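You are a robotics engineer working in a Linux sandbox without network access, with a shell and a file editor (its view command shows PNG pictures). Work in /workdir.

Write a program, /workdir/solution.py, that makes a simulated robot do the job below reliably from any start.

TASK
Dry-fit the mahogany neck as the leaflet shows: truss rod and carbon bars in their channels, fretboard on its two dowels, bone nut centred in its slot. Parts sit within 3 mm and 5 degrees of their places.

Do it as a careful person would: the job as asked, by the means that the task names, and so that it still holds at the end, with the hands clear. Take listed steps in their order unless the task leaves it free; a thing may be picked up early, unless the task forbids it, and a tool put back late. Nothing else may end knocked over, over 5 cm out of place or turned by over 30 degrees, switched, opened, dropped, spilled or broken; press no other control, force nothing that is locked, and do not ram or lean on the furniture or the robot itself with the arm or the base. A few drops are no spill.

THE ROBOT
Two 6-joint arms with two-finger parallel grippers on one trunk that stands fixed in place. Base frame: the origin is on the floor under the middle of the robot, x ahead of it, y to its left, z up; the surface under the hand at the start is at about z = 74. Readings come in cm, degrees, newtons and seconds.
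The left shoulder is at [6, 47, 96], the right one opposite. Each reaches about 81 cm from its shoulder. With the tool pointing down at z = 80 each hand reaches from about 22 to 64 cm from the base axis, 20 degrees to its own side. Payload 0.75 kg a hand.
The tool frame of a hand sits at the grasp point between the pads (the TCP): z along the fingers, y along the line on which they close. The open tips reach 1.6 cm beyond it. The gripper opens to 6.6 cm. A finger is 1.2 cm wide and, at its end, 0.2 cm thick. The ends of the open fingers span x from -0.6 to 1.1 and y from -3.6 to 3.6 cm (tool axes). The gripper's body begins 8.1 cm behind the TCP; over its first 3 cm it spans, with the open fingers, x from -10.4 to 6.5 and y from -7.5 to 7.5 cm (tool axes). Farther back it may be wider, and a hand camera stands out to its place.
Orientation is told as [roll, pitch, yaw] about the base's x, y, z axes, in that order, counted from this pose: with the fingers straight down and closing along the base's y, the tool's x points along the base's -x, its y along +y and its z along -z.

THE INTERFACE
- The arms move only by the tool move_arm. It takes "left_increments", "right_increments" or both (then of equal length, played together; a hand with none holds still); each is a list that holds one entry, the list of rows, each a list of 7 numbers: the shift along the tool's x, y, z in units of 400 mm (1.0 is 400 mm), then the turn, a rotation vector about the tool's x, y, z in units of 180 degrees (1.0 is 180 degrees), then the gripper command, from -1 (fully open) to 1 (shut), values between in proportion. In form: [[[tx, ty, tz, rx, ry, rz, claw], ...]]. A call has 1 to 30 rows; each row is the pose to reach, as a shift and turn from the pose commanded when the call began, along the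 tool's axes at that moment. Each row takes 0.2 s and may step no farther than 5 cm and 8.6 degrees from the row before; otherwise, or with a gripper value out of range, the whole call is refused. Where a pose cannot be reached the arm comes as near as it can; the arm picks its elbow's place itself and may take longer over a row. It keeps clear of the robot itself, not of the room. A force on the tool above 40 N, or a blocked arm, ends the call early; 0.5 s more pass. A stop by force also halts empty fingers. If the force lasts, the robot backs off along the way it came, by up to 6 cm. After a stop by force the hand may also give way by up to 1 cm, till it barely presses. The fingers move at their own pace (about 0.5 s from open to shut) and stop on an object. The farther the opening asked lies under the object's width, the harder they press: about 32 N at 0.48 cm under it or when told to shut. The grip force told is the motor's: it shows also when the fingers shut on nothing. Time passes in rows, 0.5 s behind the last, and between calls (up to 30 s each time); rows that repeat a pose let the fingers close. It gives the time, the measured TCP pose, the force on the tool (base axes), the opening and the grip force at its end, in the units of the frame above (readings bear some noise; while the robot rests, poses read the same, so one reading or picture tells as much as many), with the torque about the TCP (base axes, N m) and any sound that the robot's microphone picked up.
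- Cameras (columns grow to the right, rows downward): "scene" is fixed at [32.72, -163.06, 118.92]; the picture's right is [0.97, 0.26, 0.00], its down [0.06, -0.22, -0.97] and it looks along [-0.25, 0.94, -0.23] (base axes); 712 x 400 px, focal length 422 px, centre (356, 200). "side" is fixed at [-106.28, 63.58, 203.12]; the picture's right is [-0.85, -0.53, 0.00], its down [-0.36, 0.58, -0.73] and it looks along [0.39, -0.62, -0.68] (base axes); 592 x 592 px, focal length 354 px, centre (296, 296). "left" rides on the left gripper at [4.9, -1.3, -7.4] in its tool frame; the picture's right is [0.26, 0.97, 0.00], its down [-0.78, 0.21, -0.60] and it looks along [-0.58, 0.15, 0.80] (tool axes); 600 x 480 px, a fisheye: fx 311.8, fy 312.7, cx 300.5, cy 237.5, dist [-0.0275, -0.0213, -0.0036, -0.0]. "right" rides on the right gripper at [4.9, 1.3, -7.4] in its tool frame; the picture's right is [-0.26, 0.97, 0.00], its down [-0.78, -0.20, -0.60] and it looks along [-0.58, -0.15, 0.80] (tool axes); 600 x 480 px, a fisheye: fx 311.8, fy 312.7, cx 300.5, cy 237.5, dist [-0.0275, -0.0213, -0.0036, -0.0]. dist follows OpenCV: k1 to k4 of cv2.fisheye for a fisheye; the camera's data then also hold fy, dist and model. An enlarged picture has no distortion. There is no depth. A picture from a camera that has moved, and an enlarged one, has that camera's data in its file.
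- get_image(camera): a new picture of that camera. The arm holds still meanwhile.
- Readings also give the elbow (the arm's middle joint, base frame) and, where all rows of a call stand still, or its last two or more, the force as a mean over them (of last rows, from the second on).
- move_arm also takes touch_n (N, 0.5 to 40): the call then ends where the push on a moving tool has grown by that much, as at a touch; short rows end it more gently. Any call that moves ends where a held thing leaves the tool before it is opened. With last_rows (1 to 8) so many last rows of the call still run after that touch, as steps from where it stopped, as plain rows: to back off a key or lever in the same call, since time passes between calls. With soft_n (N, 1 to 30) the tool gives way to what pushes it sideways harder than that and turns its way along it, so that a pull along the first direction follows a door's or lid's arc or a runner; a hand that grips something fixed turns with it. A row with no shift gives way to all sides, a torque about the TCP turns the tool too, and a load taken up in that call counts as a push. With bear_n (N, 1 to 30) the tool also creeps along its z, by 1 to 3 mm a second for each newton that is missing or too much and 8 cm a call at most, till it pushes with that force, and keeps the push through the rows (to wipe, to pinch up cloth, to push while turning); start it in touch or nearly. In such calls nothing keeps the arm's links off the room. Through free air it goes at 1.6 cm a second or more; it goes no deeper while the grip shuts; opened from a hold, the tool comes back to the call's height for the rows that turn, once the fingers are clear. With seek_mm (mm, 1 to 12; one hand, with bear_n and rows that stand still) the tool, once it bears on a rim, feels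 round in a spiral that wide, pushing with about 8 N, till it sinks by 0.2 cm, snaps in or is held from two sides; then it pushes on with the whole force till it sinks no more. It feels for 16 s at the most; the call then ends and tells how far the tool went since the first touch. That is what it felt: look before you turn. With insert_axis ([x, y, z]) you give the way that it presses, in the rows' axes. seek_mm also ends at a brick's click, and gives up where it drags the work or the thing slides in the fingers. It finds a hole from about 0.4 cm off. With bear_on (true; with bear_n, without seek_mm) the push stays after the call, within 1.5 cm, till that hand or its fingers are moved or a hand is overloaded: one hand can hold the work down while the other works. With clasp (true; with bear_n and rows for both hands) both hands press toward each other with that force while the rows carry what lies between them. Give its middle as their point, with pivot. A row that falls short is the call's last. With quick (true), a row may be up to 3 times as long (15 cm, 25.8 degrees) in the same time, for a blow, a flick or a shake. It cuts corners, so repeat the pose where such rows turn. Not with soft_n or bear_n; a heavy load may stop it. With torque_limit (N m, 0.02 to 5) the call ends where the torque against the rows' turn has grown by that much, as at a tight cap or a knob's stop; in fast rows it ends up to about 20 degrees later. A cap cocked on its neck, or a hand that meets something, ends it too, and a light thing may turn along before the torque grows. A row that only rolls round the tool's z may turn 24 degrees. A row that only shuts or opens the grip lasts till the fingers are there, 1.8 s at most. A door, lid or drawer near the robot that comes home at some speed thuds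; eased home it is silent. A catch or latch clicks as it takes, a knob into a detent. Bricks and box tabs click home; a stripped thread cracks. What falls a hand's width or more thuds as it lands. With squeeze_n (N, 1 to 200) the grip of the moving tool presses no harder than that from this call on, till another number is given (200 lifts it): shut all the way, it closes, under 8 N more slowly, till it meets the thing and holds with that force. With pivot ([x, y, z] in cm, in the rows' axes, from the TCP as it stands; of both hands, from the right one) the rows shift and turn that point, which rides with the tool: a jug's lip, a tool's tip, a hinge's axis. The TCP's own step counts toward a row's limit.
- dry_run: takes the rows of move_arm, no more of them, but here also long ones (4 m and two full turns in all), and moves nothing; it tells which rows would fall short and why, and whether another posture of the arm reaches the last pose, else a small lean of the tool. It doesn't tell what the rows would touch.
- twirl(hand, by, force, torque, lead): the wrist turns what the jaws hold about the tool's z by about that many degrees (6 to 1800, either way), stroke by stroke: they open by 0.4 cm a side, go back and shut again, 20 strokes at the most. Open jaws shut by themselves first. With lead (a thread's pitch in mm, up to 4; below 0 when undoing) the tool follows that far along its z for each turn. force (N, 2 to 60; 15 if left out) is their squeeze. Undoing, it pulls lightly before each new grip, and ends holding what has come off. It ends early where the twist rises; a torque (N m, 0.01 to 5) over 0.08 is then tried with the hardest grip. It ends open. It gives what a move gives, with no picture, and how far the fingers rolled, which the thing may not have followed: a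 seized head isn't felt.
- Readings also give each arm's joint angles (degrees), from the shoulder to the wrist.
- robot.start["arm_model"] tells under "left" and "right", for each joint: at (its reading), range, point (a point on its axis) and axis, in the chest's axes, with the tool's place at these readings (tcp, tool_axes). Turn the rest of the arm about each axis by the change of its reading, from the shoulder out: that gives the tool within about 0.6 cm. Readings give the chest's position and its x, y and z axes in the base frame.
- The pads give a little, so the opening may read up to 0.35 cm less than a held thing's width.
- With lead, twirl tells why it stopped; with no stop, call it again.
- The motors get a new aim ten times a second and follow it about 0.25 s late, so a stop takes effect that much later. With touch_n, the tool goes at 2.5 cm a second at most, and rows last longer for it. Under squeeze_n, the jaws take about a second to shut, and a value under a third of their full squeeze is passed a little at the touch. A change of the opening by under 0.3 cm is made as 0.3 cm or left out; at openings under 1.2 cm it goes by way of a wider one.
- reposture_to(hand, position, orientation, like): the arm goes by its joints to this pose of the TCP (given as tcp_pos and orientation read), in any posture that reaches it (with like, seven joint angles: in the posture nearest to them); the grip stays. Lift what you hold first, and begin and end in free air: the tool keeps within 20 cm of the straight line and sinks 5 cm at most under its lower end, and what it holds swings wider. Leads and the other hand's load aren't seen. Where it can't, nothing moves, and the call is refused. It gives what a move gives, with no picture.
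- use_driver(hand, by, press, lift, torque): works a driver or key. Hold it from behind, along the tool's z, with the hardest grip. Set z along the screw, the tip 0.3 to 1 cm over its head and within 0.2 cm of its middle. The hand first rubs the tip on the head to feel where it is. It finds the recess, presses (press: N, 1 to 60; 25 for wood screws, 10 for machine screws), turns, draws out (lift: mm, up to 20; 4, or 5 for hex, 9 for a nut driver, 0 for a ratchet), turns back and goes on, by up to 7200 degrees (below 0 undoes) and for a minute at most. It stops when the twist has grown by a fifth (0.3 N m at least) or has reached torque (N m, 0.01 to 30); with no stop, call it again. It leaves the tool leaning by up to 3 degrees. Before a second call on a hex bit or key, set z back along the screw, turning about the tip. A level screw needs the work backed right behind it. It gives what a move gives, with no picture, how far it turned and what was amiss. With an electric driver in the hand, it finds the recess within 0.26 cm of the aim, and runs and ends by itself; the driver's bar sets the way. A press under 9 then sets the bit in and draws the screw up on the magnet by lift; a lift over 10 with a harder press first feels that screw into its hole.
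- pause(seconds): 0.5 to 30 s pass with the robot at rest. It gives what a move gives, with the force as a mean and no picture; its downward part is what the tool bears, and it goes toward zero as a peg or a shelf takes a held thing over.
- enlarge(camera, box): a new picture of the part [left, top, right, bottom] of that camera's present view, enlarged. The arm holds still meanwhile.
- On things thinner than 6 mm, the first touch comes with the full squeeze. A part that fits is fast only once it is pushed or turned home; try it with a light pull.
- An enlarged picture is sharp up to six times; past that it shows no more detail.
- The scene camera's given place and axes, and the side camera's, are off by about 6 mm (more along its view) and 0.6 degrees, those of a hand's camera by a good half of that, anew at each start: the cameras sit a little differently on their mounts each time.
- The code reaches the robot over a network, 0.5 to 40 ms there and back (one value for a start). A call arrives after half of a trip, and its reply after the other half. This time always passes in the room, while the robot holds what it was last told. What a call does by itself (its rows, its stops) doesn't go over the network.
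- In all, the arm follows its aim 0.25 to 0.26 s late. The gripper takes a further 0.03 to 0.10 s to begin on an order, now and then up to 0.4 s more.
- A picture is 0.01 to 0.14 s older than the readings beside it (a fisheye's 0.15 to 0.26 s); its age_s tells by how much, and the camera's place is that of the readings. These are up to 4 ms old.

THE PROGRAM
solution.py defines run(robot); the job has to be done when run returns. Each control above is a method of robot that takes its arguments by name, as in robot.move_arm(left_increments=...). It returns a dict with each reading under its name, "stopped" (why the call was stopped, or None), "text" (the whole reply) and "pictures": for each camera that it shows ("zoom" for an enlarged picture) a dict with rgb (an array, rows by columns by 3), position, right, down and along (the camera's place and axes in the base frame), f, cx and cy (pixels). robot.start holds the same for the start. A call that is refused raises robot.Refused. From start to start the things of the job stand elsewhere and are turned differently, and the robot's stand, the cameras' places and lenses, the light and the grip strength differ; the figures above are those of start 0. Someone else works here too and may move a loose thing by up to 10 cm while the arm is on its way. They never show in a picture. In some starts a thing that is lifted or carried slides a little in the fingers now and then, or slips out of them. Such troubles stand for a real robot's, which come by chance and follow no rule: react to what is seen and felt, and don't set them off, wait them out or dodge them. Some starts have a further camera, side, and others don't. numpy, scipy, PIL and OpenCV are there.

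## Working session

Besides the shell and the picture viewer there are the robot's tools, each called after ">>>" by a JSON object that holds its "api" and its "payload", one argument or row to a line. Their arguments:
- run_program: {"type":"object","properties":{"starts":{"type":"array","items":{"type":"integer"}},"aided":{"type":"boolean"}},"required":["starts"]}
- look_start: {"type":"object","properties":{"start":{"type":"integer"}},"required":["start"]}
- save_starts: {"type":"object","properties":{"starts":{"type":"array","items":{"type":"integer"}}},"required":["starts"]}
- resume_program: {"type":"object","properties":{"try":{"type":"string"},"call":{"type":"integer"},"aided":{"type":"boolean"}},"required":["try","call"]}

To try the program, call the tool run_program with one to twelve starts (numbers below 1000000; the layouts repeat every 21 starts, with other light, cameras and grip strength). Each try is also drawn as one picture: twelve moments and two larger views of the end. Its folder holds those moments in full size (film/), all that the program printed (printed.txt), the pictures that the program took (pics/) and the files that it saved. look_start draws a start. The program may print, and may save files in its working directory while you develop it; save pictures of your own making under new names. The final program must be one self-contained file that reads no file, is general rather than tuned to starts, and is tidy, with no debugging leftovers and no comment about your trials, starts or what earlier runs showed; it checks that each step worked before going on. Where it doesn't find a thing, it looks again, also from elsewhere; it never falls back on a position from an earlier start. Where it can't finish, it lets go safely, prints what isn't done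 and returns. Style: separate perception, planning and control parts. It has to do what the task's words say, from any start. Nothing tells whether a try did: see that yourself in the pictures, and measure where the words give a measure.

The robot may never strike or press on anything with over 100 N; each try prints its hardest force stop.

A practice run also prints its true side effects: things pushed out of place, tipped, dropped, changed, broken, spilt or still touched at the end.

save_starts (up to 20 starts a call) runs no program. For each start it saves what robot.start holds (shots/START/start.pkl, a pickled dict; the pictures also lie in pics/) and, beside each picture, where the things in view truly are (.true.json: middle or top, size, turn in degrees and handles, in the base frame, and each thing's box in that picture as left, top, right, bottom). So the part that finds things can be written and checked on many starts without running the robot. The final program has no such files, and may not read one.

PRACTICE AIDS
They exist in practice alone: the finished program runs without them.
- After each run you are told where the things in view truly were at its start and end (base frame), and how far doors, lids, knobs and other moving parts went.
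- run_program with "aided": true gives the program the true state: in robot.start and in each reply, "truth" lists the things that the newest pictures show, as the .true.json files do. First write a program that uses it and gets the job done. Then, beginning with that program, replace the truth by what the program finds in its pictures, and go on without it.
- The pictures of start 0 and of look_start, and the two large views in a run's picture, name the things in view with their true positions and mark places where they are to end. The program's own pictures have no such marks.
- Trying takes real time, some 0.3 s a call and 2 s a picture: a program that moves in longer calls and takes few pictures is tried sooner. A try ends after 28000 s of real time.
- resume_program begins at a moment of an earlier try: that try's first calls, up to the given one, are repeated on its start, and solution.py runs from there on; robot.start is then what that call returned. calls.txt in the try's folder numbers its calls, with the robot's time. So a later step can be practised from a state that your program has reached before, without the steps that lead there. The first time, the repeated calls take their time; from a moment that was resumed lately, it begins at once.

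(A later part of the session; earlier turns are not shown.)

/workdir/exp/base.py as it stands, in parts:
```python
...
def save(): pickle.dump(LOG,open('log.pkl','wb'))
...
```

>>> {"api": "run_program", "payload": {
  "starts": [400,401,402,403,404,405,406,407,408,409,410,411]
}}

```text
start 400: the program ran to its end; ended at 1572 s after 996 calls; force stops 0; side effects: none; picture: runs/050_start400/film.png
truly, at the start (base frame, cm): blue truss rod middle [44.2, -4.9, 75.8], turned -94.0 degrees; carbon bar middle [35.9, -4.2, 75.7], turned -94.0 degrees; carbon bar middle [40.1, -4.5, 75.7], turned -94.0 degrees; dotted fretboard middle [64.9, 6.5, 75.7], turned -92.0 degrees; black dowel middle [31.3, 26.9, 74.9], turned 118.0 degrees; black dowel middle [29.8, 5.8, 74.9], turned -135.0 degrees; bone top nut middle [60.1, 15.7, 74.6], turned -104.0 degrees; dowel block middle [39.5, 29.0, 75.0], turned -90.0 degrees; rod rest middle [40.1, -4.5, 74.8], turned -94.0 degrees; mahogany neck middle [53.0, 4.6, 76.0], turned -90.0 degrees; brown pickup box lid flap middle [49.5, 51.2, 74.1], turned to 0.0 degrees (shut 90.0, open 0.0); gold speed knob middle [37.7, -37.3, 76.5], turned 90.0 degrees; brown pickup box right lid wing middle [38.2, 60.7, 74.1], turned to 0.0 degrees (shut 90.0, open 0.0)
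truly, at the end (base frame, cm): blue truss rod middle [53.0, -5.8, 76.6], turned -90.0 degrees; carbon bar middle [54.1, -3.9, 76.7], turned -90.0 degrees; carbon bar middle [51.8, -3.9, 76.7], turned -90.0 degrees; dotted fretboard middle [52.9, -3.9, 77.4], turned -90.0 degrees; black dowel middle [54.2, 17.8, 76.9], turned -165.0 degrees; bone top nut middle [53.0, 19.9, 77.4], turned 0.0 degrees; gold speed knob middle [37.7, -42.5, 76.5], turned 90.0 degrees; gold speed knob middle [37.7, -37.3, 76.5], turned 90.0 degrees; gold speed knob middle [37.7, -47.7, 76.5], turned 90.0 degrees; cream switch tip middle [43.5, -42.5, 77.0], turned 90.0 degrees; gold speed knob middle [43.5, -37.3, 76.5], turned 90.0 degrees; knurled switch nut middle [43.5, -47.7, 76.7], turned 90.0 degrees; dowel block middle [39.5, 29.0, 75.0], turned -90.0 degrees; thumbwheel post middle [49.3, -42.5, 76.5], turned 90.0 degrees; thumbwheel post middle [49.3, -37.5, 76.5], turned 90.0 degrees; cream switch ring middle [49.3, -47.7, 76.6], turned -90.0 degrees
truly, parts that move: brown pickup box lid flap turns from 90 (shut) to 0 (open) degrees: 0 at the start, 0 to 0 on the way, 0 at the end; brown pickup box right lid wing turns from 90 (shut) to 0 (open) degrees: 0 at the start, 0 to 0 on the way, 0 at the end; brown pickup box lid turns from 90 (shut) to 0 (open) degrees: 0 at the start, 0 to 0 on the way, 0 at the end; brown pickup box right back ear turns from 90 (shut) to 0 (open) degrees: 0 at the start, 0 to 0 on the way, 0 at the end; brown pickup box left lid wing turns from 90 (shut) to 0 (open) degrees: 0 at the start, 0 to 0 on the way, 0 at the end
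All parts are seated.

start 401: the program ran to its end; ended at 3114 s after 1963 calls; force stops 0; side effects: none; picture: runs/050_start401/film.png
truly, at the start (base frame, cm): blue truss rod middle [47.9, -20.6, 75.8], turned -83.0 degrees; carbon bar middle [39.5, -21.6, 75.7], turned -83.0 degrees; carbon bar middle [43.7, -21.1, 75.7], turned -83.0 degrees; dotted fretboard middle [67.8, -24.0, 75.7], turned -90.0 degrees; black dowel middle [49.8, 11.0, 74.9], turned 37.0 degrees; black dowel middle [45.9, 6.0, 74.9], turned 60.0 degrees; bone top nut middle [41.6, -19.4, 74.6], turned 109.0 degrees; rod rest middle [43.7, -21.1, 74.8], turned -83.0 degrees; dowel block middle [41.4, 11.6, 75.0], turned -97.0 degrees; mahogany neck middle [58.0, -15.4, 76.0], turned -90.0 degrees; gold speed knob middle [42.7, -57.3, 76.5], turned 90.0 degrees; gold speed knob middle [48.5, -57.3, 76.5], turned 90.0 degrees; fretboard rest middle [67.8, -24.0, 74.7], turned -90.0 degrees; gold speed knob middle [42.7, -62.5, 76.5], turned 90.0 degrees; cream switch tip middle [48.5, -62.5, 77.0], turned 90.0 degrees; gold speed knob middle [42.7, -67.7, 76.5], turned 90.0 degrees
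truly, at the end (base frame, cm): blue truss rod middle [58.0, -26.0, 76.6], turned -90.0 degrees; carbon bar middle [56.8, -24.1, 76.7], turned -90.0 degrees; carbon bar middle [59.1, -24.1, 76.7], turned -90.0 degrees; dotted fretboard middle [58.0, -24.2, 77.4], turned -90.0 degrees; black dowel middle [59.2, -2.4, 76.8], turned -105.0 degrees; bone top nut middle [57.9, -0.2, 77.4], turned 0.0 degrees; brown pickup box right lid wing middle [43.3, 40.7, 74.1], turned to 0.0 degrees (shut 90.0, open 0.0); brown pickup box right back ear middle [42.2, 51.4, 74.1], turned to 0.0 degrees (shut 90.0, open 0.0); rod rest middle [43.7, -21.0, 74.8], turned -83.0 degrees; gold speed knob middle [48.5, -57.3, 76.5], turned 90.0 degrees; brown pickup box right side middle [42.2, 62.2, 74.1], turned to 0.0 degrees (shut 90.0, open 0.0); brown pickup box lid middle [54.5, 41.0, 74.1], turned to 0.0 degrees (shut 90.0, open 0.0); brown pickup box lid flap middle [54.5, 31.2, 74.1], turned to 0.0 degrees (shut 90.0, open 0.0); gold speed knob middle [42.7, -67.7, 76.5], turned 90.0 degrees; brown pickup box back wall middle [54.5, 51.3, 74.1], turned to -0.0 degrees (shut 90.0, open 0.0); dowel block middle [41.4, 11.7, 75.0], turned -96.0 degrees
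truly, parts that move: brown pickup box right lid wing turns from 90 (shut) to 0 (open) degrees: 0 at the start, 0 to 0 on the way, 0 at the end; brown pickup box right back ear turns from 90 (shut) to 0 (open) degrees: 0 at the start, 0 to 0 on the way, 0 at the end; brown pickup box right side turns from 90 (shut) to 0 (open) degrees: 0 at the start, 0 to 0 on the way, 0 at the end; brown pickup box lid turns from 90 (shut) to 0 (open) degrees: 0 at the start, 0 to 0 on the way, 0 at the end; brown pickup box lid flap turns from 90 (shut) to 0 (open) degrees: 0 at the start, 0 to 0 on the way, 0 at the end; brown pickup box back wall turns from 90 (shut) to 0 (open) degrees: -0 at the start, -0 to -0 on the way, -0 at the end; brown pickup box left lid wing turns from 90 (shut) to 0 (open) degrees: 0 at the start, 0 to 0 on the way, 0 at the end; brown pickup box left back ear turns from 90 (shut) to 0 (open) degrees: 0 at the start, 0 to 0 on the way, 0 at the end
Setback: the dowel is not seated.
Setback: the dowel is not seated.
Setback: the fretboard was not found.
Setback: the nut does not go in.
All parts are seated.

start 402: the program ran to its end; ended at 1793 s after 1109 calls; force stops 0; side effects: none; picture: runs/050_start402/film.png
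truly, at the start (base frame, cm): blue truss rod middle [37.6, -26.8, 75.8], turned -83.0 degrees; carbon bar middle [29.3, -27.8, 75.7], turned -83.0 degrees; carbon bar middle [33.5, -27.3, 75.7], turned -83.0 degrees; dotted fretboard middle [60.4, -31.2, 75.7], turned -87.0 degrees; black dowel middle [53.9, -1.7, 74.9], turned -90.0 degrees; black dowel middle [41.4, 2.2, 74.9], turned 89.0 degrees; bone top nut middle [29.3, 12.9, 74.6], turned 49.0 degrees; dowel block middle [34.5, 4.0, 75.0], turned -90.0 degrees; rod rest middle [33.5, -27.3, 74.8], turned -83.0 degrees; mahogany neck middle [48.0, -20.4, 76.0], turned -90.0 degrees; fretboard rest middle [60.4, -31.2, 74.7], turned -87.0 degrees; brown pickup box lid flap middle [44.5, 26.2, 74.1], turned to 0.0 degrees (shut 90.0, open 0.0); gold speed knob middle [38.5, -62.3, 76.5], turned 90.0 degrees; gold speed knob middle [32.7, -62.3, 76.5], turned 90.0 degrees; thumbwheel post middle [44.3, -62.5, 76.5], turned 90.0 degrees; tailpiece stud middle [49.5, -62.5, 76.3], turned 90.0 degrees
truly, at the end (base frame, cm): blue truss rod middle [48.0, -30.8, 76.6], turned -90.0 degrees; carbon bar middle [49.1, -29.0, 76.7], turned -90.0 degrees; carbon bar middle [46.8, -28.9, 76.7], turned -90.0 degrees; dotted fretboard middle [47.9, -29.0, 77.4], turned -90.0 degrees; black dowel middle [49.2, -7.3, 76.8], turned -15.0 degrees; bone top nut middle [47.9, -5.2, 77.4], turned -180.0 degrees; brown pickup box right lid wing middle [33.3, 35.7, 74.1], turned to 0.0 degrees (shut 90.0, open 0.0); rod rest middle [33.5, -27.3, 74.8], turned -83.0 degrees; brown pickup box right side middle [32.2, 57.2, 74.1], turned to 0.0 degrees (shut 90.0, open 0.0); brown pickup box lid middle [44.5, 36.0, 74.1],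 turned to 0.0 degrees (shut 90.0, open 0.0); brown pickup box back wall middle [44.5, 46.3, 74.1], turned to -0.0 degrees (shut 90.0, open 0.0); gold speed knob middle [32.7, -62.3, 76.5], turned 90.0 degrees; gold speed knob middle [38.5, -62.3, 76.5], turned 90.0 degrees; brown pickup box lid flap middle [44.5, 26.2, 74.1], turned to 0.0 degrees (shut 90.0, open 0.0); brown pickup box middle [44.5, 57.2, 74.1], turned -180.0 degrees; gold speed knob middle [32.7, -67.5, 76.5], turned 90.0 degrees
truly, parts that move: brown pickup box lid flap turns from 90 (shut) to 0 (open) degrees: 0 at the start, 0 to 0 on the way, 0 at the end; brown pickup box right lid wing turns from 90 (shut) to 0 (open) degrees: 0 at the start, 0 to 0 on the way, 0 at the end; brown pickup box right back ear turns from 90 (shut) to 0 (open) degrees: 0 at the start, 0 to 0 on the way, 0 at the end; brown pickup box right side turns from 90 (shut) to 0 (open) degrees: 0 at the start, 0 to 0 on the way, 0 at the end; brown pickup box lid turns from 90 (shut) to 0 (open) degrees: 0 at the start, 0 to 0 on the way, 0 at the end; brown pickup box back wall turns from 90 (shut) to 0 (open) degrees: -0 at the start, -0 to -0 on the way, -0 at the end; brown pickup box left lid wing turns from 90 (shut) to 0 (open) degrees: 0 at the start, 0 to 0 on the way, 0 at the end; brown pickup box left back ear turns from 90 (shut) to 0 (open) degrees: 0 at the start, 0 to 0 on the way, 0 at the end
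Setback: the right hand has lost its part.
All parts are seated.

start 403: the program ran to its end; ended at 1658 s after 1052 calls; force stops 0; side effects: none; picture: runs/050_start403/film.png
truly, at the start (base frame, cm): blue truss rod middle [47.5, -21.4, 75.8], turned -93.0 degrees; carbon bar middle [39.1, -21.0, 75.7], turned -93.0 degrees; carbon bar middle [43.3, -21.2, 75.7], turned -93.0 degrees; dotted fretboard middle [73.1, -19.6, 75.7], turned -85.0 degrees; black dowel middle [35.5, 1.7, 74.9], turned -36.0 degrees; black dowel middle [44.1, 4.2, 74.9], turned 38.0 degrees; bone top nut middle [36.3, 17.8, 74.6], turned 97.0 degrees; rod rest middle [43.3, -21.2, 74.8], turned -93.0 degrees; dowel block middle [44.5, 14.0, 75.0], turned -90.0 degrees; mahogany neck middle [58.0, -10.4, 76.0], turned -90.0 degrees
truly, at the end (base frame, cm): blue truss rod middle [58.0, -20.9, 76.6], turned -90.0 degrees; carbon bar middle [56.9, -19.0, 76.7], turned -90.0 degrees; carbon bar middle [59.2, -19.0, 76.7], turned -90.0 degrees; dotted fretboard middle [58.0, -19.2, 77.4], turned -90.0 degrees; black dowel middle [59.3, 2.6, 76.9], turned 105.0 degrees; bone top nut middle [58.0, 4.8, 77.4], turned 0.0 degrees; gold speed knob middle [42.7, -52.3, 76.5], turned 90.0 degrees; brown pickup box right lid wing middle [43.3, 45.7, 74.1], turned to 0.0 degrees (shut 90.0, open 0.0); gold speed knob middle [42.7, -57.5, 76.5], turned 90.0 degrees; gold speed knob middle [48.5, -52.3, 76.5], turned 90.0 degrees; rod rest middle [43.3, -21.2, 74.8], turned -93.0 degrees; cream switch tip middle [48.5, -57.5, 77.0], turned 90.0 degrees; gold speed knob middle [42.7, -62.7, 76.5], turned 90.0 degrees; brown pickup box lid flap middle [54.5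, 36.2, 74.1], turned to 0.0 degrees (shut 90.0, open 0.0); thumbwheel post middle [54.3, -52.5, 76.5], turned 90.0 degrees; brown pickup box lid middle [54.5, 46.0, 74.1], turned to 0.0 degrees (shut 90.0, open 0.0)
truly, parts that move: brown pickup box right lid wing turns from 90 (shut) to 0 (open) degrees: 0 at the start, 0 to 0 on the way, 0 at the end; brown pickup box right back ear turns from 90 (shut) to 0 (open) degrees: 0 at the start, 0 to 0 on the way, 0 at the end; brown pickup box lid flap turns from 90 (shut) to 0 (open) degrees: 0 at the start, 0 to 0 on the way, 0 at the end; brown pickup box lid turns from 90 (shut) to 0 (open) degrees: 0 at the start, 0 to 0 on the way, 0 at the end; brown pickup box right side turns from 90 (shut) to 0 (open) degrees: 0 at the start, 0 to 0 on the way, 0 at the end; brown pickup box back wall turns from 90 (shut) to 0 (open) degrees: -0 at the start, -0 to -0 on the way, -0 at the end; brown pickup box left lid wing turns from 90 (shut) to 0 (open) degrees: 0 at the start, 0 to 0 on the way, 0 at the end; brown pickup box left back ear turns from 90 (shut) to 0 (open) degrees: 0 at the start, 0 to 0 on the way, 0 at the end
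All parts are seated.

start 404: the program ran to its end; ended at 8647 s after 5292 calls; force stops 0; side effects: none; picture: runs/050_start404/film.png
truly, at the start (base frame, cm): blue truss rod middle [49.9, -21.6, 75.8], turned -93.0 degrees; carbon bar middle [41.5, -21.2, 75.7], turned -93.0 degrees; carbon bar middle [45.7, -21.4, 75.7], turned -93.0 degrees; dotted fretboard middle [69.4, -21.9, 75.7], turned -90.0 degrees; black dowel middle [37.0, 18.0, 74.9], turned 50.0 degrees; black dowel middle [52.6, 5.7, 74.9], turned 41.0 degrees; bone top nut middle [47.7, -10.8, 75.5], turned -96.0 degrees; dowel block middle [44.5, 9.0, 75.0], turned -90.0 degrees; rod rest middle [45.7, -21.4, 74.8], turned -93.0 degrees; brown pickup box lid flap middle [54.5, 31.2, 74.1], turned to 0.0 degrees (shut 90.0, open 0.0); mahogany neck middle [58.0, -15.4, 76.0], turned -90.0 degrees; gold speed knob middle [42.7, -57.3, 76.5], turned 90.0 degrees; brown pickup box right lid wing middle [43.3, 40.7, 74.1], turned to 0.0 degrees (shut 90.0, open 0.0); gold speed knob middle [48.5, -57.3, 76.5], turned 90.0 degrees
truly, at the end (base frame, cm): blue truss rod middle [58.0, -25.9, 76.6], turned -90.0 degrees; carbon bar middle [56.8, -24.0, 76.7], turned -90.0 degrees; carbon bar middle [59.1, -24.0, 76.7], turned -90.0 degrees; dotted fretboard middle [58.0, -24.2, 77.4], turned -90.0 degrees; black dowel middle [59.2, -2.4, 76.8], turned -14.0 degrees; bone top nut middle [57.8, -0.2, 77.4], turned -180.0 degrees; brown pickup box right lid wing middle [43.3, 40.7, 74.1], turned to 0.0 degrees (shut 90.0, open 0.0); gold speed knob middle [42.7, -57.3, 76.5], turned 90.0 degrees; gold speed knob middle [42.7, -62.5, 76.5], turned 90.0 degrees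; gold speed knob middle [48.5, -57.3, 76.5], turned 90.0 degrees; rod rest middle [45.7, -21.4, 74.8], turned -93.0 degrees; brown pickup box right side middle [42.2, 62.2, 74.1], turned to 0.0 degrees (shut 90.0, open 0.0); brown pickup box lid middle [54.5, 41.0, 74.1], turned to 0.0 degrees (shut 90.0, open 0.0); brown pickup box lid flap middle [54.5, 31.2, 74.1], turned to 0.0 degrees (shut 90.0, open 0.0); brown pickup box back wall middle [54.5, 51.3, 74.1], turned to -0.0 degrees (shut 90.0, open 0.0); gold speed knob middle [42.7, -67.7, 76.5], turned 90.0 degrees
truly, parts that move: brown pickup box lid flap turns from 90 (shut) to 0 (open) degrees: 0 at the start, 0 to 0 on the way, 0 at the end; brown pickup box right lid wing turns from 90 (shut) to 0 (open) degrees: 0 at the start, 0 to 0 on the way, 0 at the end; brown pickup box right back ear turns from 90 (shut) to 0 (open) degrees: 0 at the start, 0 to 0 on the way, 0 at the end; brown pickup box right side turns from 90 (shut) to 0 (open) degrees: 0 at the start, 0 to 0 on the way, 0 at the end; brown pickup box lid turns from 90 (shut) to 0 (open) degrees: 0 at the start, 0 to 0 on the way, 0 at the end; brown pickup box back wall turns from 90 (shut) to 0 (open) degrees: -0 at the start, -0 to -0 on the way, -0 at the end; brown pickup box left lid wing turns from 90 (shut) to 0 (open) degrees: 0 at the start, 0 to 0 on the way, 0 at the end; brown pickup box left back ear turns from 90 (shut) to 0 (open) degrees: 0 at the start, 0 to 0 on the way, 0 at the end
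Setback: the nut does not go in.
Setback: the nut does not go in.
Setback: the nut does not go in.
Setback: the nut is not seated.
Setback: the nut is not seated.
Setback: the nut does not go in.
Setback: the nut is not where it should be.
Setback: the nut does not go in.
Setback: the nut is not where it should be.
All parts are seated.

start 405: the program ran to its end; ended at 1588 s after 1039 calls; force stops 0; side effects: none; picture: runs/050_start405/film.png
truly, at the start (base frame, cm): blue truss rod middle [41.5, -3.2, 75.8], turned -91.0 degrees; carbon bar middle [33.1, -3.1, 75.7], turned -91.0 degrees; carbon bar middle [37.3, -3.2, 75.7], turned -91.0 degrees; dotted fretboard middle [64.1, -1.9, 75.7], turned -91.0 degrees; black dowel middle [45.4, 20.0, 74.9], turned 21.0 degrees; black dowel middle [32.9, 19.4, 74.9], turned -76.0 degrees; bone top nut middle [62.0, 11.3, 76.6], turned -54.0 degrees; rod rest middle [37.3, -3.2, 74.8], turned -91.0 degrees; dowel block middle [39.5, 29.0, 75.0], turned -90.0 degrees; gold speed knob middle [37.7, -37.3, 76.5], turned 90.0 degrees; gold speed knob middle [43.5, -37.3, 76.5], turned 90.0 degrees; mahogany neck middle [53.0, 4.6, 76.0], turned -90.0 degrees; gold speed knob middle [37.7, -42.5, 76.5], turned 90.0 degrees; cream switch tip middle [43.5, -42.5, 77.0], turned 90.0 degrees; thumbwheel post middle [49.3, -42.5, 76.5], turned 90.0 degrees; fretboard rest middle [64.1, -1.9, 74.7], turned -91.0 degrees
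truly, at the end (base frame, cm): blue truss rod middle [53.0, -5.9, 76.6], turned -90.0 degrees; carbon bar middle [54.1, -3.8, 76.7], turned -90.0 degrees; carbon bar middle [51.8, -3.9, 76.7], turned -90.0 degrees; dotted fretboard middle [52.9, -3.9, 77.4], turned -90.0 degrees; black dowel middle [54.2, 17.8, 76.8], turned 44.0 degrees; bone top nut middle [53.0, 19.9, 77.4], turned 180.0 degrees; gold speed knob middle [37.7, -37.3, 76.5], turned 90.0 degrees; gold speed knob middle [37.7, -42.5, 76.5], turned 90.0 degrees; gold speed knob middle [37.7, -47.7, 76.5], turned 90.0 degrees; cream switch tip middle [43.5, -42.5, 77.0], turned 90.0 degrees; gold speed knob middle [43.5, -37.3, 76.5], turned 90.0 degrees; dowel block middle [39.5, 29.0, 75.0], turned -90.0 degrees; knurled switch nut middle [43.5, -47.7, 76.7], turned 90.0 degrees; thumbwheel post middle [49.3, -37.5, 76.5], turned 90.0 degrees; thumbwheel post middle [49.3, -42.5, 76.5], turned 90.0 degrees; cream switch ring middle [49.3, -47.7, 76.6], turned -90.0 degrees
truly, parts that move: brown pickup box right lid wing turns from 90 (shut) to 0 (open) degrees: 0 at the start, 0 to 0 on the way, 0 at the end; brown pickup box lid flap turns from 90 (shut) to 0 (open) degrees: 0 at the start, 0 to 0 on the way, 0 at the end; brown pickup box lid turns from 90 (shut) to 0 (open) degrees: 0 at the start, 0 to 0 on the way, 0 at the end; brown pickup box right back ear turns from 90 (shut) to 0 (open) degrees: 0 at the start, 0 to 0 on the way, 0 at the end; brown pickup box left lid wing turns from 90 (shut) to 0 (open) degrees: 0 at the start, 0 to 0 on the way, 0 at the end; brown pickup box back wall turns from 90 (shut) to 0 (open) degrees: -0 at the start, -0 to -0 on the way, -0 at the end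; brown pickup box left back ear turns from 90 (shut) to 0 (open) degrees: 0 at the start, 0 to 0 on the way, 0 at the end
All parts are seated.

start 406: the program ran to its end; ended at 1621 s after 1071 calls; force stops 0; side effects: none; picture: runs/050_start406/film.png
truly, at the start (base frame, cm): blue truss rod middle [54.5, -22.0, 75.8], turned -86.0 degrees; carbon bar middle [46.1, -22.5, 75.7], turned -86.0 degrees; carbon bar middle [50.3, -22.2, 75.7], turned -86.0 degrees; dotted fretboard middle [74.9, -28.6, 75.7], turned -86.0 degrees; black dowel middle [48.2, -21.7, 74.9], turned 15.0 degrees; bone top nut middle [47.4, 16.9, 74.6], turned 24.0 degrees; dowel block middle [49.5, 9.0, 75.0], turned -90.0 degrees; rod rest middle [50.3, -22.2, 74.8], turned -86.0 degrees; brown pickup box lid flap middle [59.5, 31.2, 74.1], turned to 0.0 degrees (shut 90.0, open 0.0); brown pickup box right lid wing middle [48.2, 40.7, 74.1], turned to 0.0 degrees (shut 90.0, open 0.0); mahogany neck middle [63.0, -15.4, 76.0], turned -90.0 degrees
truly, at the end (base frame, cm): blue truss rod middle [63.0, -25.9, 76.6], turned -90.0 degrees; carbon bar middle [61.9, -24.0, 76.7], turned -90.0 degrees; carbon bar middle [64.2, -24.1, 76.7], turned -90.0 degrees; dotted fretboard middle [62.9, -24.1, 77.4], turned -90.0 degrees; black dowel middle [64.2, -2.3, 76.8], turned -45.0 degrees; bone top nut middle [62.9, -0.2, 77.4], turned 0.0 degrees; brown pickup box right lid wing middle [48.2, 40.7, 74.1], turned to 0.0 degrees (shut 90.0, open 0.0); brown pickup box right back ear middle [47.2, 51.4, 74.1], turned to 0.0 degrees (shut 90.0, open 0.0); gold speed knob middle [47.7, -57.3, 76.5], turned 90.0 degrees; brown pickup box right side middle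 [47.2, 62.2, 74.1], turned to 0.0 degrees (shut 90.0, open 0.0); rod rest middle [50.3, -22.2, 74.8], turned -87.0 degrees; gold speed knob middle [53.5, -57.3, 76.5], turned 90.0 degrees; brown pickup box lid middle [59.5, 41.1, 74.1], turned to 0.0 degrees (shut 90.0, open 0.0); brown pickup box lid flap middle [59.5, 31.2, 74.1], turned to 0.0 degrees (shut 90.0, open 0.0); gold speed knob middle [47.7, -67.7, 76.5], turned 90.0 degrees; brown pickup box back wall middle [59.5, 51.4, 74.1], turned to -0.0 degrees (shut 90.0, open 0.0)
truly, parts that move: brown pickup box lid flap turns from 90 (shut) to 0 (open) degrees: 0 at the start, 0 to 0 on the way, 0 at the end; brown pickup box right lid wing turns from 90 (shut) to 0 (open) degrees: 0 at the start, 0 to 0 on the way, 0 at the end; brown pickup box right back ear turns from 90 (shut) to 0 (open) degrees: 0 at the start, 0 to 0 on the way, 0 at the end; brown pickup box right side turns from 90 (shut) to 0 (open) degrees: 0 at the start, 0 to 0 on the way, 0 at the end; brown pickup box lid turns from 90 (shut) to 0 (open) degrees: 0 at the start, 0 to 0 on the way, 0 at the end; brown pickup box back wall turns from 90 (shut) to 0 (open) degrees: -0 at the start, -0 to -0 on the way, -0 at the end; brown pickup box left lid wing turns from 90 (shut) to 0 (open) degrees: 0 at the start, 0 to 0 on the way, 0 at the end; brown pickup box left back ear turns from 90 (shut) to 0 (open) degrees: 0 at the start, 0 to 0 on the way, 0 at the end
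Setback: the right arm stopped: stopped in row 13 (right hand): the held thing left the tool; the commanded pose is now the measured one.
All parts are seated.

start 407: the program ran to its end; ended at 3088 s after 1940 calls; force stops 0; side effects: none; picture: runs/050_start407/film.png
truly, at the start (base frame, cm): blue truss rod middle [41.3, -20.0, 75.8], turned -89.0 degrees; carbon bar middle [32.9, -20.1, 75.7], turned -89.0 degrees; carbon bar middle [37.1, -20.0, 75.7], turned -89.0 degrees; dotted fretboard middle [66.0, -16.6, 75.7], turned -92.0 degrees; black dowel middle [44.8, 1.2, 74.9], turned -15.0 degrees; bone top nut middle [31.6, 16.6, 74.6], turned -66.0 degrees; dowel block middle [37.0, 11.2, 75.0], turned -101.0 degrees; rod rest middle [37.1, -20.0, 74.8], turned -89.0 degrees; mahogany neck middle [53.0, -15.4, 76.0], turned -90.0 degrees; gold speed knob middle [37.7, -57.3, 76.5], turned 90.0 degrees; gold speed knob middle [43.5, -57.3, 76.5], turned 90.0 degrees; brown pickup box lid flap middle [49.5, 31.2, 74.1], turned to 0.0 degrees (shut 90.0, open 0.0); tailpiece stud middle [54.5, -57.5, 76.3], turned 90.0 degrees; fretboard rest middle [66.0, -16.6, 74.7], turned -92.0 degrees; cream switch tip middle [43.5, -62.5, 77.0], turned 90.0 degrees; gold speed knob middle [37.7, -62.5, 76.5], turned 90.0 degrees
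truly, at the end (base frame, cm): blue truss rod middle [52.9, -25.8, 76.6], turned -90.0 degrees; carbon bar middle [51.8, -24.0, 76.7], turned -90.0 degrees; carbon bar middle [54.1, -23.9, 76.7], turned -90.0 degrees; dotted fretboard middle [66.0, -16.6, 75.7], turned -92.0 degrees; black dowel middle [60.4, -3.5, 74.3], turned 2.0 degrees; bone top nut middle [31.6, 16.6, 74.6], turned -66.0 degrees; brown pickup box right lid wing middle [38.3, 40.7, 74.1], turned to 0.0 degrees (shut 90.0, open 0.0); brown pickup box right back ear middle [37.2, 51.4, 74.1], turned to 0.0 degrees (shut 90.0, open 0.0); gold speed knob middle [37.7, -57.3, 76.5], turned 90.0 degrees; rod rest middle [37.0, -20.1, 74.8], turned -89.0 degrees; gold speed knob middle [43.5, -57.3, 76.5], turned 90.0 degrees; brown pickup box lid middle [49.5, 41.0, 74.1], turned to 0.0 degrees (shut 90.0, open 0.0); brown pickup box right side middle [37.2, 62.2, 74.1], turned to 0.0 degrees (shut 90.0, open 0.0); brown pickup box lid flap middle [49.5, 31.2, 74.1], turned to 0.0 degrees (shut 90.0, open 0.0); brown pickup box back wall middle [49.5, 51.3, 74.1], turned to -0.0 degrees (shut 90.0, open 0.0); thumbwheel post middle [49.3, -57.5, 76.5], turned 90.0 degrees
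truly, parts that move: brown pickup box lid flap turns from 90 (shut) to 0 (open) degrees: 0 at the start, 0 to 0 on the way, 0 at the end; brown pickup box right lid wing turns from 90 (shut) to 0 (open) degrees: 0 at the start, 0 to 0 on the way, 0 at the end; brown pickup box right back ear turns from 90 (shut) to 0 (open) degrees: 0 at the start, 0 to 0 on the way, 0 at the end; brown pickup box lid turns from 90 (shut) to 0 (open) degrees: 0 at the start, 0 to 0 on the way, 0 at the end; brown pickup box right side turns from 90 (shut) to 0 (open) degrees: 0 at the start, 0 to 0 on the way, 0 at the end; brown pickup box back wall turns from 90 (shut) to 0 (open) degrees: -0 at the start, -0 to -0 on the way, -0 at the end; brown pickup box left lid wing turns from 90 (shut) to 0 (open) degrees: 0 at the start, 0 to 0 on the way, 0 at the end; brown pickup box left back ear turns from 90 (shut) to 0 (open) degrees: 0 at the start, 0 to 0 on the way, 0 at the end
Setback: the right hand has lost its part.
Setback: the dowel is out of reach.
Setback: the dowel is out of reach.
Setback: the dowel is out of reach.
Setback: the dowel is out of reach.
Setback: the dowel is out of reach.
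Setback: the dowel is out of reach.
Setback: the dowel is out of reach.
Setback: the dowel is out of reach.
Setback: the dowel is out of reach.
Setback: the dowel is out of reach.
Setback: the dowel is out of reach.
Not fitted: dowel, fretboard, nut.

start 408: the program ran to its end; ended at 2175 s after 1346 calls; force stops 0; side effects: none; picture: runs/050_start408/film.png
truly, at the start (base frame, cm): blue truss rod middle [42.5, -25.0, 75.8], turned -85.0 degrees; carbon bar middle [34.1, -25.7, 75.7], turned -85.0 degrees; carbon bar middle [38.3, -25.3, 75.7], turned -85.0 degrees; dotted fretboard middle [65.4, -15.7, 75.7], turned -91.0 degrees; black dowel middle [32.5, 14.5, 74.9], turned 121.0 degrees; black dowel middle [33.5, 10.6, 74.9], turned 47.0 degrees; bone top nut middle [37.1, -5.4, 74.6], turned -81.0 degrees; dowel block middle [39.5, 9.0, 75.0], turned -90.0 degrees; mahogany neck middle [53.0, -15.4, 76.0], turned -90.0 degrees; rod rest middle [38.3, -25.3, 74.8], turned -85.0 degrees; brown pickup box lid flap middle [49.5, 31.2, 74.1], turned to 0.0 degrees (shut 90.0, open 0.0); fretboard rest middle [65.4, -15.7, 74.7], turned -91.0 degrees; brown pickup box right lid wing middle [38.3, 40.7, 74.1], turned to 0.0 degrees (shut 90.0, open 0.0); gold speed knob middle [37.7, -57.3, 76.5], turned 90.0 degrees
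truly, at the end (base frame, cm): blue truss rod middle [53.0, -25.9, 76.6], turned -90.0 degrees; carbon bar middle [51.9, -24.1, 76.7], turned -90.0 degrees; carbon bar middle [54.1, -24.2, 76.7], turned -90.0 degrees; dotted fretboard middle [53.0, -24.2, 77.4], turned -90.0 degrees; black dowel middle [54.2, -2.4, 77.0], turned 84.0 degrees; bone top nut middle [53.1, -0.2, 77.4], turned 0.0 degrees; brown pickup box right lid wing middle [38.3, 40.7, 74.1], turned to 0.0 degrees (shut 90.0, open 0.0); brown pickup box right back ear middle [37.2, 51.4, 74.1], turned to 0.0 degrees (shut 90.0, open 0.0); rod rest middle [38.5, -25.3, 74.8], turned -85.0 degrees; gold speed knob middle [37.7, -57.3, 76.5], turned 90.0 degrees; gold speed knob middle [43.5, -57.3, 76.5], turned 90.0 degrees; brown pickup box lid middle [49.5, 41.0, 74.1], turned to 0.0 degrees (shut 90.0, open 0.0); gold speed knob middle [37.7, -62.5, 76.5], turned 90.0 degrees; brown pickup box right side middle [37.2, 62.2, 74.1], turned to 0.0 degrees (shut 90.0, open 0.0); brown pickup box lid flap middle [49.5, 31.2, 74.1], turned to 0.0 degrees (shut 90.0, open 0.0); brown pickup box back wall middle [49.5, 51.3, 74.1], turned to -0.0 degrees (shut 90.0, open 0.0)
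truly, parts that move: brown pickup box lid flap turns from 90 (shut) to 0 (open) degrees: 0 at the start, 0 to 0 on the way, 0 at the end; brown pickup box right lid wing turns from 90 (shut) to 0 (open) degrees: 0 at the start, 0 to 0 on the way, 0 at the end; brown pickup box right back ear turns from 90 (shut) to 0 (open) degrees: 0 at the start, 0 to 0 on the way, 0 at the end; brown pickup box lid turns from 90 (shut) to 0 (open) degrees: 0 at the start, 0 to 0 on the way, 0 at the end; brown pickup box right side turns from 90 (shut) to 0 (open) degrees: 0 at the start, 0 to 0 on the way, 0 at the end; brown pickup box back wall turns from 90 (shut) to 0 (open) degrees: -0 at the start, -0 to -0 on the way, -0 at the end; brown pickup box left lid wing turns from 90 (shut) to 0 (open) degrees: 0 at the start, 0 to 0 on the way, 0 at the end; brown pickup box left back ear turns from 90 (shut) to 0 (open) degrees: 0 at the start, 0 to 0 on the way, 0 at the end
Setback: the dowel is not where it should be.
All parts are seated.

start 409: the program ran to its end; ended at 1296 s after 839 calls; force stops 0; side effects: none; picture: runs/050_start409/film.png
truly, at the start (base frame, cm): blue truss rod middle [37.0, -22.4, 75.8], turned -94.0 degrees; carbon bar middle [28.6, -21.8, 75.7], turned -94.0 degrees; carbon bar middle [32.8, -22.1, 75.7], turned -94.0 degrees; dotted fretboard middle [60.1, -20.1, 75.7], turned -91.0 degrees; black dowel middle [36.0, 16.4, 74.9], turned 151.0 degrees; black dowel middle [41.8, -7.9, 74.9], turned -42.0 degrees; bone top nut middle [28.6, 5.3, 74.6], turned 103.0 degrees; dowel block middle [34.5, 9.0, 75.0], turned -90.0 degrees; rod rest middle [32.8, -22.1, 74.8], turned -94.0 degrees; mahogany neck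 middle [48.0, -15.4, 76.0], turned -90.0 degrees; brown pickup box lid flap middle [44.5, 31.2, 74.1], turned to 0.0 degrees (shut 90.0, open 0.0); fretboard rest middle [60.1, -20.1, 74.7], turned -91.0 degrees; gold speed knob middle [32.7, -57.3, 76.5], turned 90.0 degrees; brown pickup box right lid wing middle [33.2, 40.7, 74.1], turned to 0.0 degrees (shut 90.0, open 0.0); gold speed knob middle [38.5, -57.3, 76.5], turned 90.0 degrees; brown pickup box lid middle [44.5, 41.1, 74.1], turned to 0.0 degrees (shut 90.0, open 0.0)
truly, at the end (base frame, cm): blue truss rod middle [48.0, -25.8, 76.6], turned -90.0 degrees; carbon bar middle [46.8, -23.9, 76.7], turned -90.0 degrees; carbon bar middle [49.1, -23.9, 76.7], turned -90.0 degrees; dotted fretboard middle [48.0, -24.0, 77.4], turned -90.0 degrees; black dowel middle [49.2, -2.3, 76.8], turned -135.0 degrees; bone top nut middle [47.8, -0.1, 77.4], turned 0.0 degrees; brown pickup box right lid wing middle [33.2, 40.7, 74.1], turned to 0.0 degrees (shut 90.0, open 0.0); gold speed knob middle [32.7, -57.3, 76.5], turned 90.0 degrees; brown pickup box lid middle [44.5, 41.1, 74.1], turned to 0.0 degrees (shut 90.0, open 0.0); rod rest middle [32.8, -22.1, 74.8], turned -94.0 degrees; gold speed knob middle [38.5, -57.3, 76.5], turned 90.0 degrees; brown pickup box lid flap middle [44.5, 31.2, 74.1], turned to 0.0 degrees (shut 90.0, open 0.0); gold speed knob middle [32.7, -62.5, 76.5], turned 90.0 degrees; brown pickup box back wall middle [44.5, 51.4, 74.1], turned to -0.0 degrees (shut 90.0, open 0.0); brown pickup box right side middle [32.2, 62.2, 74.1], turned to 0.0 degrees (shut 90.0, open 0.0); cream switch tip middle [38.5, -62.5, 77.0], turned 90.0 degrees
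truly, parts that move: brown pickup box lid flap turns from 90 (shut) to 0 (open) degrees: 0 at the start, 0 to 0 on the way, 0 at the end; brown pickup box right lid wing turns from 90 (shut) to 0 (open) degrees: 0 at the start, 0 to 0 on the way, 0 at the end; brown pickup box lid turns from 90 (shut) to 0 (open) degrees: 0 at the start, 0 to 0 on the way, 0 at the end; brown pickup box right back ear turns from 90 (shut) to 0 (open) degrees: 0 at the start, 0 to 0 on the way, 0 at the end; brown pickup box back wall turns from 90 (shut) to 0 (open) degrees: -0 at the start, -0 to -0 on the way, -0 at the end; brown pickup box right side turns from 90 (shut) to 0 (open) degrees: 0 at the start, 0 to 0 on the way, 0 at the end; brown pickup box left lid wing turns from 90 (shut) to 0 (open) degrees: 0 at the start, 0 to 0 on the way, 0 at the end; brown pickup box left back ear turns from 90 (shut) to 0 (open) degrees: 0 at the start, 0 to 0 on the way, 0 at the end
All parts are seated.

start 410: the program ran to its end; ended at 1660 s after 1085 calls; force stops 0; side effects: none; picture: runs/050_start410/film.png
truly, at the start (base frame, cm): blue truss rod middle [40.7, -27.0, 75.8], turned -90.0 degrees; carbon bar middle [32.3, -26.9, 75.7], turned -90.0 degrees; carbon bar middle [36.5, -27.0, 75.7], turned -90.0 degrees; dotted fretboard middle [59.9, -32.1, 75.7], turned -90.0 degrees; black dowel middle [36.2, 14.3, 74.9], turned -35.0 degrees; black dowel middle [38.3, 0.4, 74.9], turned -84.0 degrees; bone top nut middle [26.9, -9.8, 74.6], turned -92.0 degrees; dowel block middle [33.1, 0.1, 75.0], turned -72.0 degrees; rod rest middle [36.5, -27.0, 74.8], turned -90.0 degrees; mahogany neck middle [48.0, -20.4, 76.0], turned -90.0 degrees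; gold speed knob middle [32.7, -62.3, 76.5], turned 90.0 degrees; gold speed knob middle [38.5, -62.3, 76.5], turned 90.0 degrees; thumbwheel post middle [44.3, -62.5, 76.5], turned 90.0 degrees; brown pickup box lid flap middle [44.5, 26.2, 74.1], turned to 0.0 degrees (shut 90.0, open 0.0); fretboard rest middle [59.9, -32.1, 74.7], turned -90.0 degrees; cream switch tip middle [38.5, -67.5, 77.0], turned 90.0 degrees
truly, at the end (base frame, cm): blue truss rod middle [48.1, -30.9, 76.6], turned -90.0 degrees; carbon bar middle [46.9, -29.0, 76.7], turned -90.0 degrees; carbon bar middle [49.1, -29.0, 76.7], turned -90.0 degrees; dotted fretboard middle [48.0, -29.1, 77.4], turned -90.0 degrees; black dowel middle [49.2, -7.3, 76.8], turned -135.0 degrees; bone top nut middle [48.1, -5.2, 77.4], turned 0.0 degrees; brown pickup box right back ear middle [32.2, 46.4, 74.1], turned to 0.0 degrees (shut 90.0, open 0.0); brown pickup box right lid wing middle [33.3, 35.7, 74.1], turned to 0.0 degrees (shut 90.0, open 0.0); rod rest middle [36.5, -26.9, 74.8], turned -90.0 degrees; brown pickup box right side middle [32.2, 57.2, 74.1], turned to 0.0 degrees (shut 90.0, open 0.0); brown pickup box lid middle [44.5, 36.0, 74.1], turned to 0.0 degrees (shut 90.0, open 0.0); brown pickup box back wall middle [44.5, 46.3, 74.1], turned to -0.0 degrees (shut 90.0, open 0.0); gold speed knob middle [32.7, -62.3, 76.5], turned 90.0 degrees; brown pickup box lid flap middle [44.5, 26.2, 74.1], turned to 0.0 degrees (shut 90.0, open 0.0); gold speed knob middle [38.5, -62.3, 76.5], turned 90.0 degrees; brown pickup box middle [44.5, 57.2, 74.1], turned -180.0 degrees
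truly, parts that move: brown pickup box lid flap turns from 90 (shut) to 0 (open) degrees: 0 at the start, 0 to 0 on the way, 0 at the end; brown pickup box right lid wing turns from 90 (shut) to 0 (open) degrees: 0 at the start, 0 to 0 on the way, 0 at the end; brown pickup box right back ear turns from 90 (shut) to 0 (open) degrees: 0 at the start, 0 to 0 on the way, 0 at the end; brown pickup box right side turns from 90 (shut) to 0 (open) degrees: 0 at the start, 0 to 0 on the way, 0 at the end; brown pickup box lid turns from 90 (shut) to 0 (open) degrees: 0 at the start, 0 to 0 on the way, 0 at the end; brown pickup box back wall turns from 90 (shut) to 0 (open) degrees: -0 at the start, -0 to -0 on the way, -0 at the end; brown pickup box right front ear turns from 90 (shut) to 0 (open) degrees: -0 at the start, -0 to -0 on the way, -0 at the end; brown pickup box left lid wing turns from 90 (shut) to 0 (open) degrees: 0 at the start, 0 to 0 on the way, 0 at the end
All parts are seated.

start 411: the program ran to its end; ended at 1443 s after 909 calls; force stops 0; side effects: none; picture: runs/050_start411/film.png
truly, at the start (base frame, cm): blue truss rod middle [38.2, -22.5, 75.8], turned -94.0 degrees; carbon bar middle [29.8, -21.9, 75.7], turned -94.0 degrees; carbon bar middle [34.0, -22.2, 75.7], turned -94.0 degrees; dotted fretboard middle [59.3, -24.1, 75.7], turned -93.0 degrees; black dowel middle [38.4, 3.1, 74.9], turned 45.0 degrees; black dowel middle [36.4, -16.9, 74.9], turned -69.0 degrees; bone top nut middle [27.7, -18.9, 74.6], turned -154.0 degrees; dowel block middle [34.5, 9.0, 75.0], turned -90.0 degrees; rod rest middle [34.0, -22.2, 74.8], turned -94.0 degrees; mahogany neck middle [48.0, -15.4, 76.0], turned -90.0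 degrees; gold speed knob middle [32.7, -57.3, 76.5], turned 90.0 degrees; gold speed knob middle [38.5, -57.3, 76.5], turned 90.0 degrees; gold speed knob middle [32.7, -62.5, 76.5], turned 90.0 degrees; cream switch tip middle [38.5, -62.5, 77.0], turned 90.0 degrees; gold speed knob middle [32.7, -67.7, 76.5], turned 90.0 degrees; hardware board middle [45.5, -62.5, 75.4], turned -90.0 degrees
truly, at the end (base frame, cm): blue truss rod middle [48.0, -25.9, 76.6], turned -90.0 degrees; carbon bar middle [46.9, -24.0, 76.7], turned -90.0 degrees; carbon bar middle [49.1, -24.0, 76.7], turned -90.0 degrees; dotted fretboard middle [48.0, -24.1, 77.4], turned -90.0 degrees; black dowel middle [49.2, -2.4, 76.8], turned 6.0 degrees; bone top nut middle [47.8, -0.2, 77.4], turned 0.0 degrees; brown pickup box right lid wing middle [33.3, 40.7, 74.1], turned to 0.0 degrees (shut 90.0, open 0.0); brown pickup box right back ear middle [32.2, 51.4, 74.1], turned to 0.0 degrees (shut 90.0, open 0.0); gold speed knob middle [32.7, -57.3, 76.5], turned 90.0 degrees; brown pickup box lid middle [44.5, 41.0, 74.1], turned to 0.0 degrees (shut 90.0, open 0.0); rod rest middle [34.0, -22.2, 74.8], turned -94.0 degrees; gold speed knob middle [38.5, -57.3, 76.5], turned 90.0 degrees; brown pickup box lid flap middle [44.5, 31.2, 74.1], turned to 0.0 degrees (shut 90.0, open 0.0); brown pickup box back wall middle [44.5, 51.3, 74.1], turned to -0.0 degrees (shut 90.0, open 0.0); gold speed knob middle [32.7, -62.5, 76.5], turned 90.0 degrees; brown pickup box right side middle [32.2, 62.2, 74.1], turned to 0.0 degrees (shut 90.0, open 0.0)
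truly, parts that move: brown pickup box right lid wing turns from 90 (shut) to 0 (open) degrees: 0 at the start, 0 to 0 on the way, 0 at the end; brown pickup box right back ear turns from 90 (shut) to 0 (open) degrees: 0 at the start, 0 to 0 on the way, 0 at the end; brown pickup box lid turns from 90 (shut) to 0 (open) degrees: 0 at the start, 0 to 0 on the way, 0 at the end; brown pickup box lid flap turns from 90 (shut) to 0 (open) degrees: 0 at the start, 0 to 0 on the way, 0 at the end; brown pickup box back wall turns from 90 (shut) to 0 (open) degrees: -0 at the start, -0 to -0 on the way, -0 at the end; brown pickup box right side turns from 90 (shut) to 0 (open) degrees: 0 at the start, 0 to 0 on the way, 0 at the end; brown pickup box left lid wing turns from 90 (shut) to 0 (open) degrees: 0 at the start, 0 to 0 on the way, 0 at the end; brown pickup box left back ear turns from 90 (shut) to 0 (open) degrees: 0 at the start, 0 to 0 on the way, 0 at the end
All parts are seated.
```

```bash
cd /workdir && cmp solution.py final_050.py.txt && echo same; ls runs/050_start407 runs/050_start407/film; ls runs/050_start407/pics | wc -l; head -5 runs/050_start407/calls.txt | cut -c1-300; ls -la --time-style=full-iso runs/050_start4*/printed.txt | cut -c30-
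```

```text
same
runs/050_start407:
calls.txt
film
film.png
pics
printed.txt
solution.py

runs/050_start407/film:
00_0s.png
01_57s.png
02_167s.png
03_275s.png
04_430s.png
05_665s.png
06_1020s.png
07_1286s.png
08_1592s.png
09_1984s.png
10_2713s.png
11_3088s.png
1908
1 4.8 s move_arm
2 6.3 s move_arm
3 7.2 s move_arm
4 7.2 s get_image
5 7.2 s enlarge
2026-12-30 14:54:31.014388306 +0000 runs/050_start400/printed.txt
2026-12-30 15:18:30.697663307 +0000 runs/050_start401/printed.txt
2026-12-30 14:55:52.070391724 +0000 runs/050_start402/printed.txt
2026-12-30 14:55:47.094391514 +0000 runs/050_start403/printed.txt
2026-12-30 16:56:41.899180810 +0000 runs/050_start404/printed.txt
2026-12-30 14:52:49.082384006 +0000 runs/050_start405/printed.txt
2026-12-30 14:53:35.874385980 +0000 runs/050_start406/printed.txt
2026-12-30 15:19:18.884425913 +0000 runs/050_start407/printed.txt
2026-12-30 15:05:18.162415601 +0000 runs/050_start408/printed.txt
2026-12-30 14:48:11.402372294 +0000 runs/050_start409/printed.txt
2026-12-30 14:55:25.406390600 +0000 runs/050_start410/printed.txt
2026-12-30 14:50:55.210379203 +0000 runs/050_start411/printed.txt
```

View /workdir/runs/050_start407/film.png

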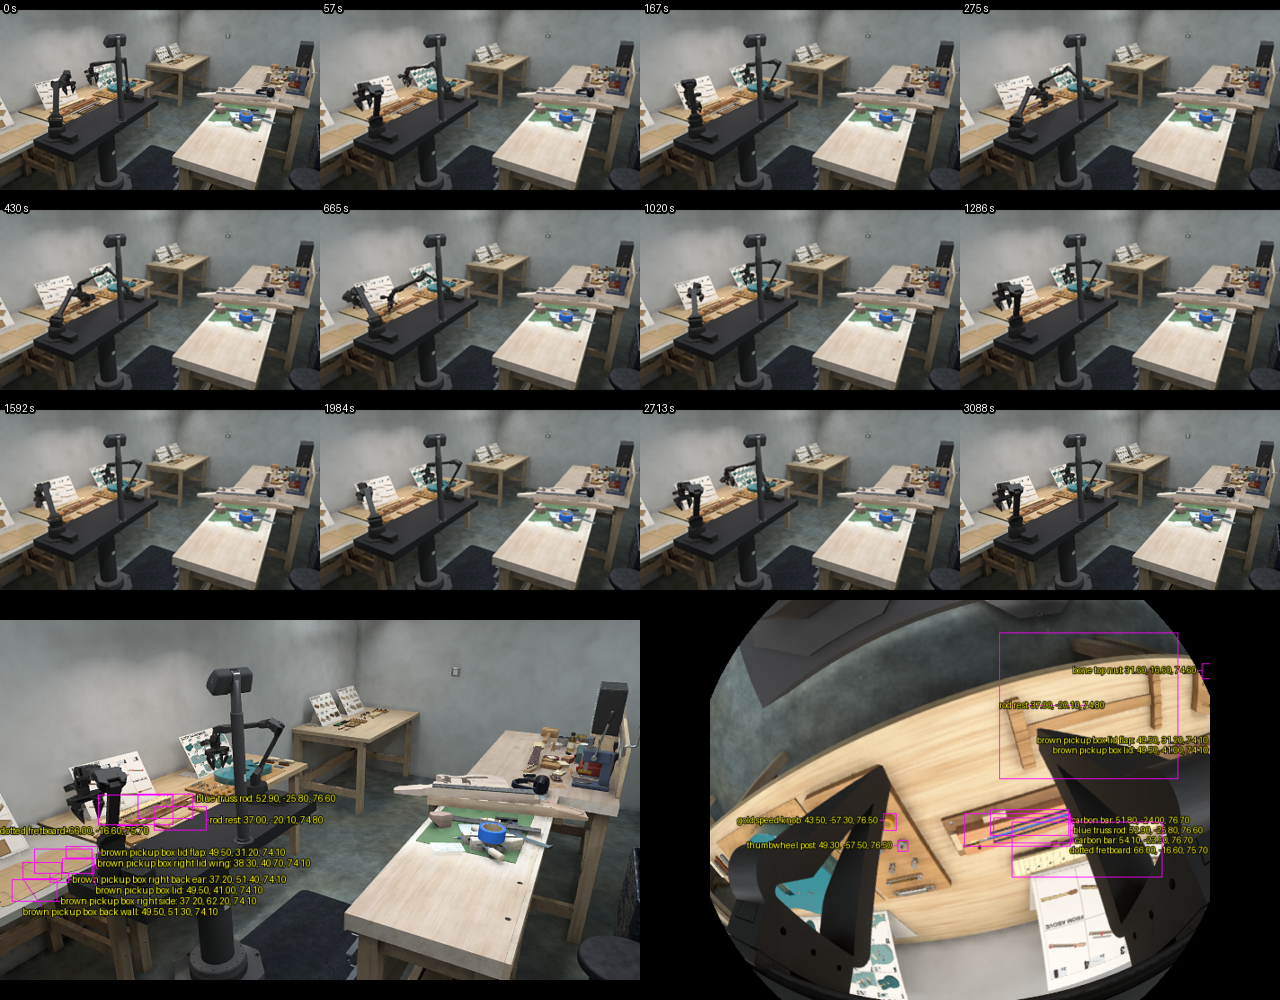

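```bash
cd /workdir && ls runs/050_start404/pics | tail -8; cat mont.py | head -30; python3 - <<'EOF'
from PIL import Image, ImageDraw
import glob
S=[400,401,402,403,404,405,406,408,409,410,411]
W=Image.new('RGB',(4*400,3*320))
for i,s in enumerate(S):
    P=sorted(glob.glob(f'runs/050_start{s}/pics/*.png'),key=lambda p:int(p.split('/')[-1].split('_')[0]))
    wide=[p for p in P if 'zoom' not in p]
    im=Image.open(P[-1]).convert('RGB');print(s,P[-1].split('/')[-1],im.size)
    im=im.resize((400,320));ImageDraw.Draw(im).text((4,4),str(s),fill=(255,255,0));W.paste(im,(i%4*400,i//4*320))
W.save('v/end050.png')
EOF
```

```text
994_left.json
994_left.png
995_zoom.json
995_zoom.png
996_zoom.json
996_zoom.png
999_left.json
999_left.png
import sys,cv2,numpy as np
# usage: mont.py out cols height files...
out,cols,h=sys.argv[1],int(sys.argv[2]),int(sys.argv[3])
ims=[]
for f in sys.argv[4:]:
    rot=f.endswith('@'); f=f.rstrip('@')
    im=cv2.imread(f)
    if rot: im=im[::-1,::-1].copy()
    s=h/im.shape[0]; im=cv2.resize(im,None,fx=s,fy=s,interpolation=cv2.INTER_AREA if s<1 else cv2.INTER_CUBIC)
    cv2.putText(im,f.split('/')[-1][:-4],(4,16),0,.55,(0,0,0),3);cv2.putText(im,f.split('/')[-1][:-4],(4,16),0,.55,(0,255,255),1)
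    ims.append(im)
w=max(i.shape[1] for i in ims); h=max(i.shape[0] for i in ims)
ims=[cv2.copyMakeBorder(i,0,h-i.shape[0],0,w-i.shape[1],0) for i in ims]
while len(ims)%cols: ims.append(ims[0]*0)
cv2.imwrite(out,np.vstack([np.hstack(ims[k:k+cols]) for k in range(0,len(ims),cols)]))
400 1051_zoom.png (600, 600)
401 2029_zoom.png (600, 600)
402 1164_left.png (600, 480)
403 1104_zoom.png (600, 600)
404 5377_zoom.png (600, 600)
405 1096_zoom.png (600, 600)
406 1126_zoom.png (600, 600)
408 1405_zoom.png (600, 600)
409 887_zoom.png (600, 600)
410 1140_zoom.png (600, 600)
411 960_zoom.png (600, 600)
```

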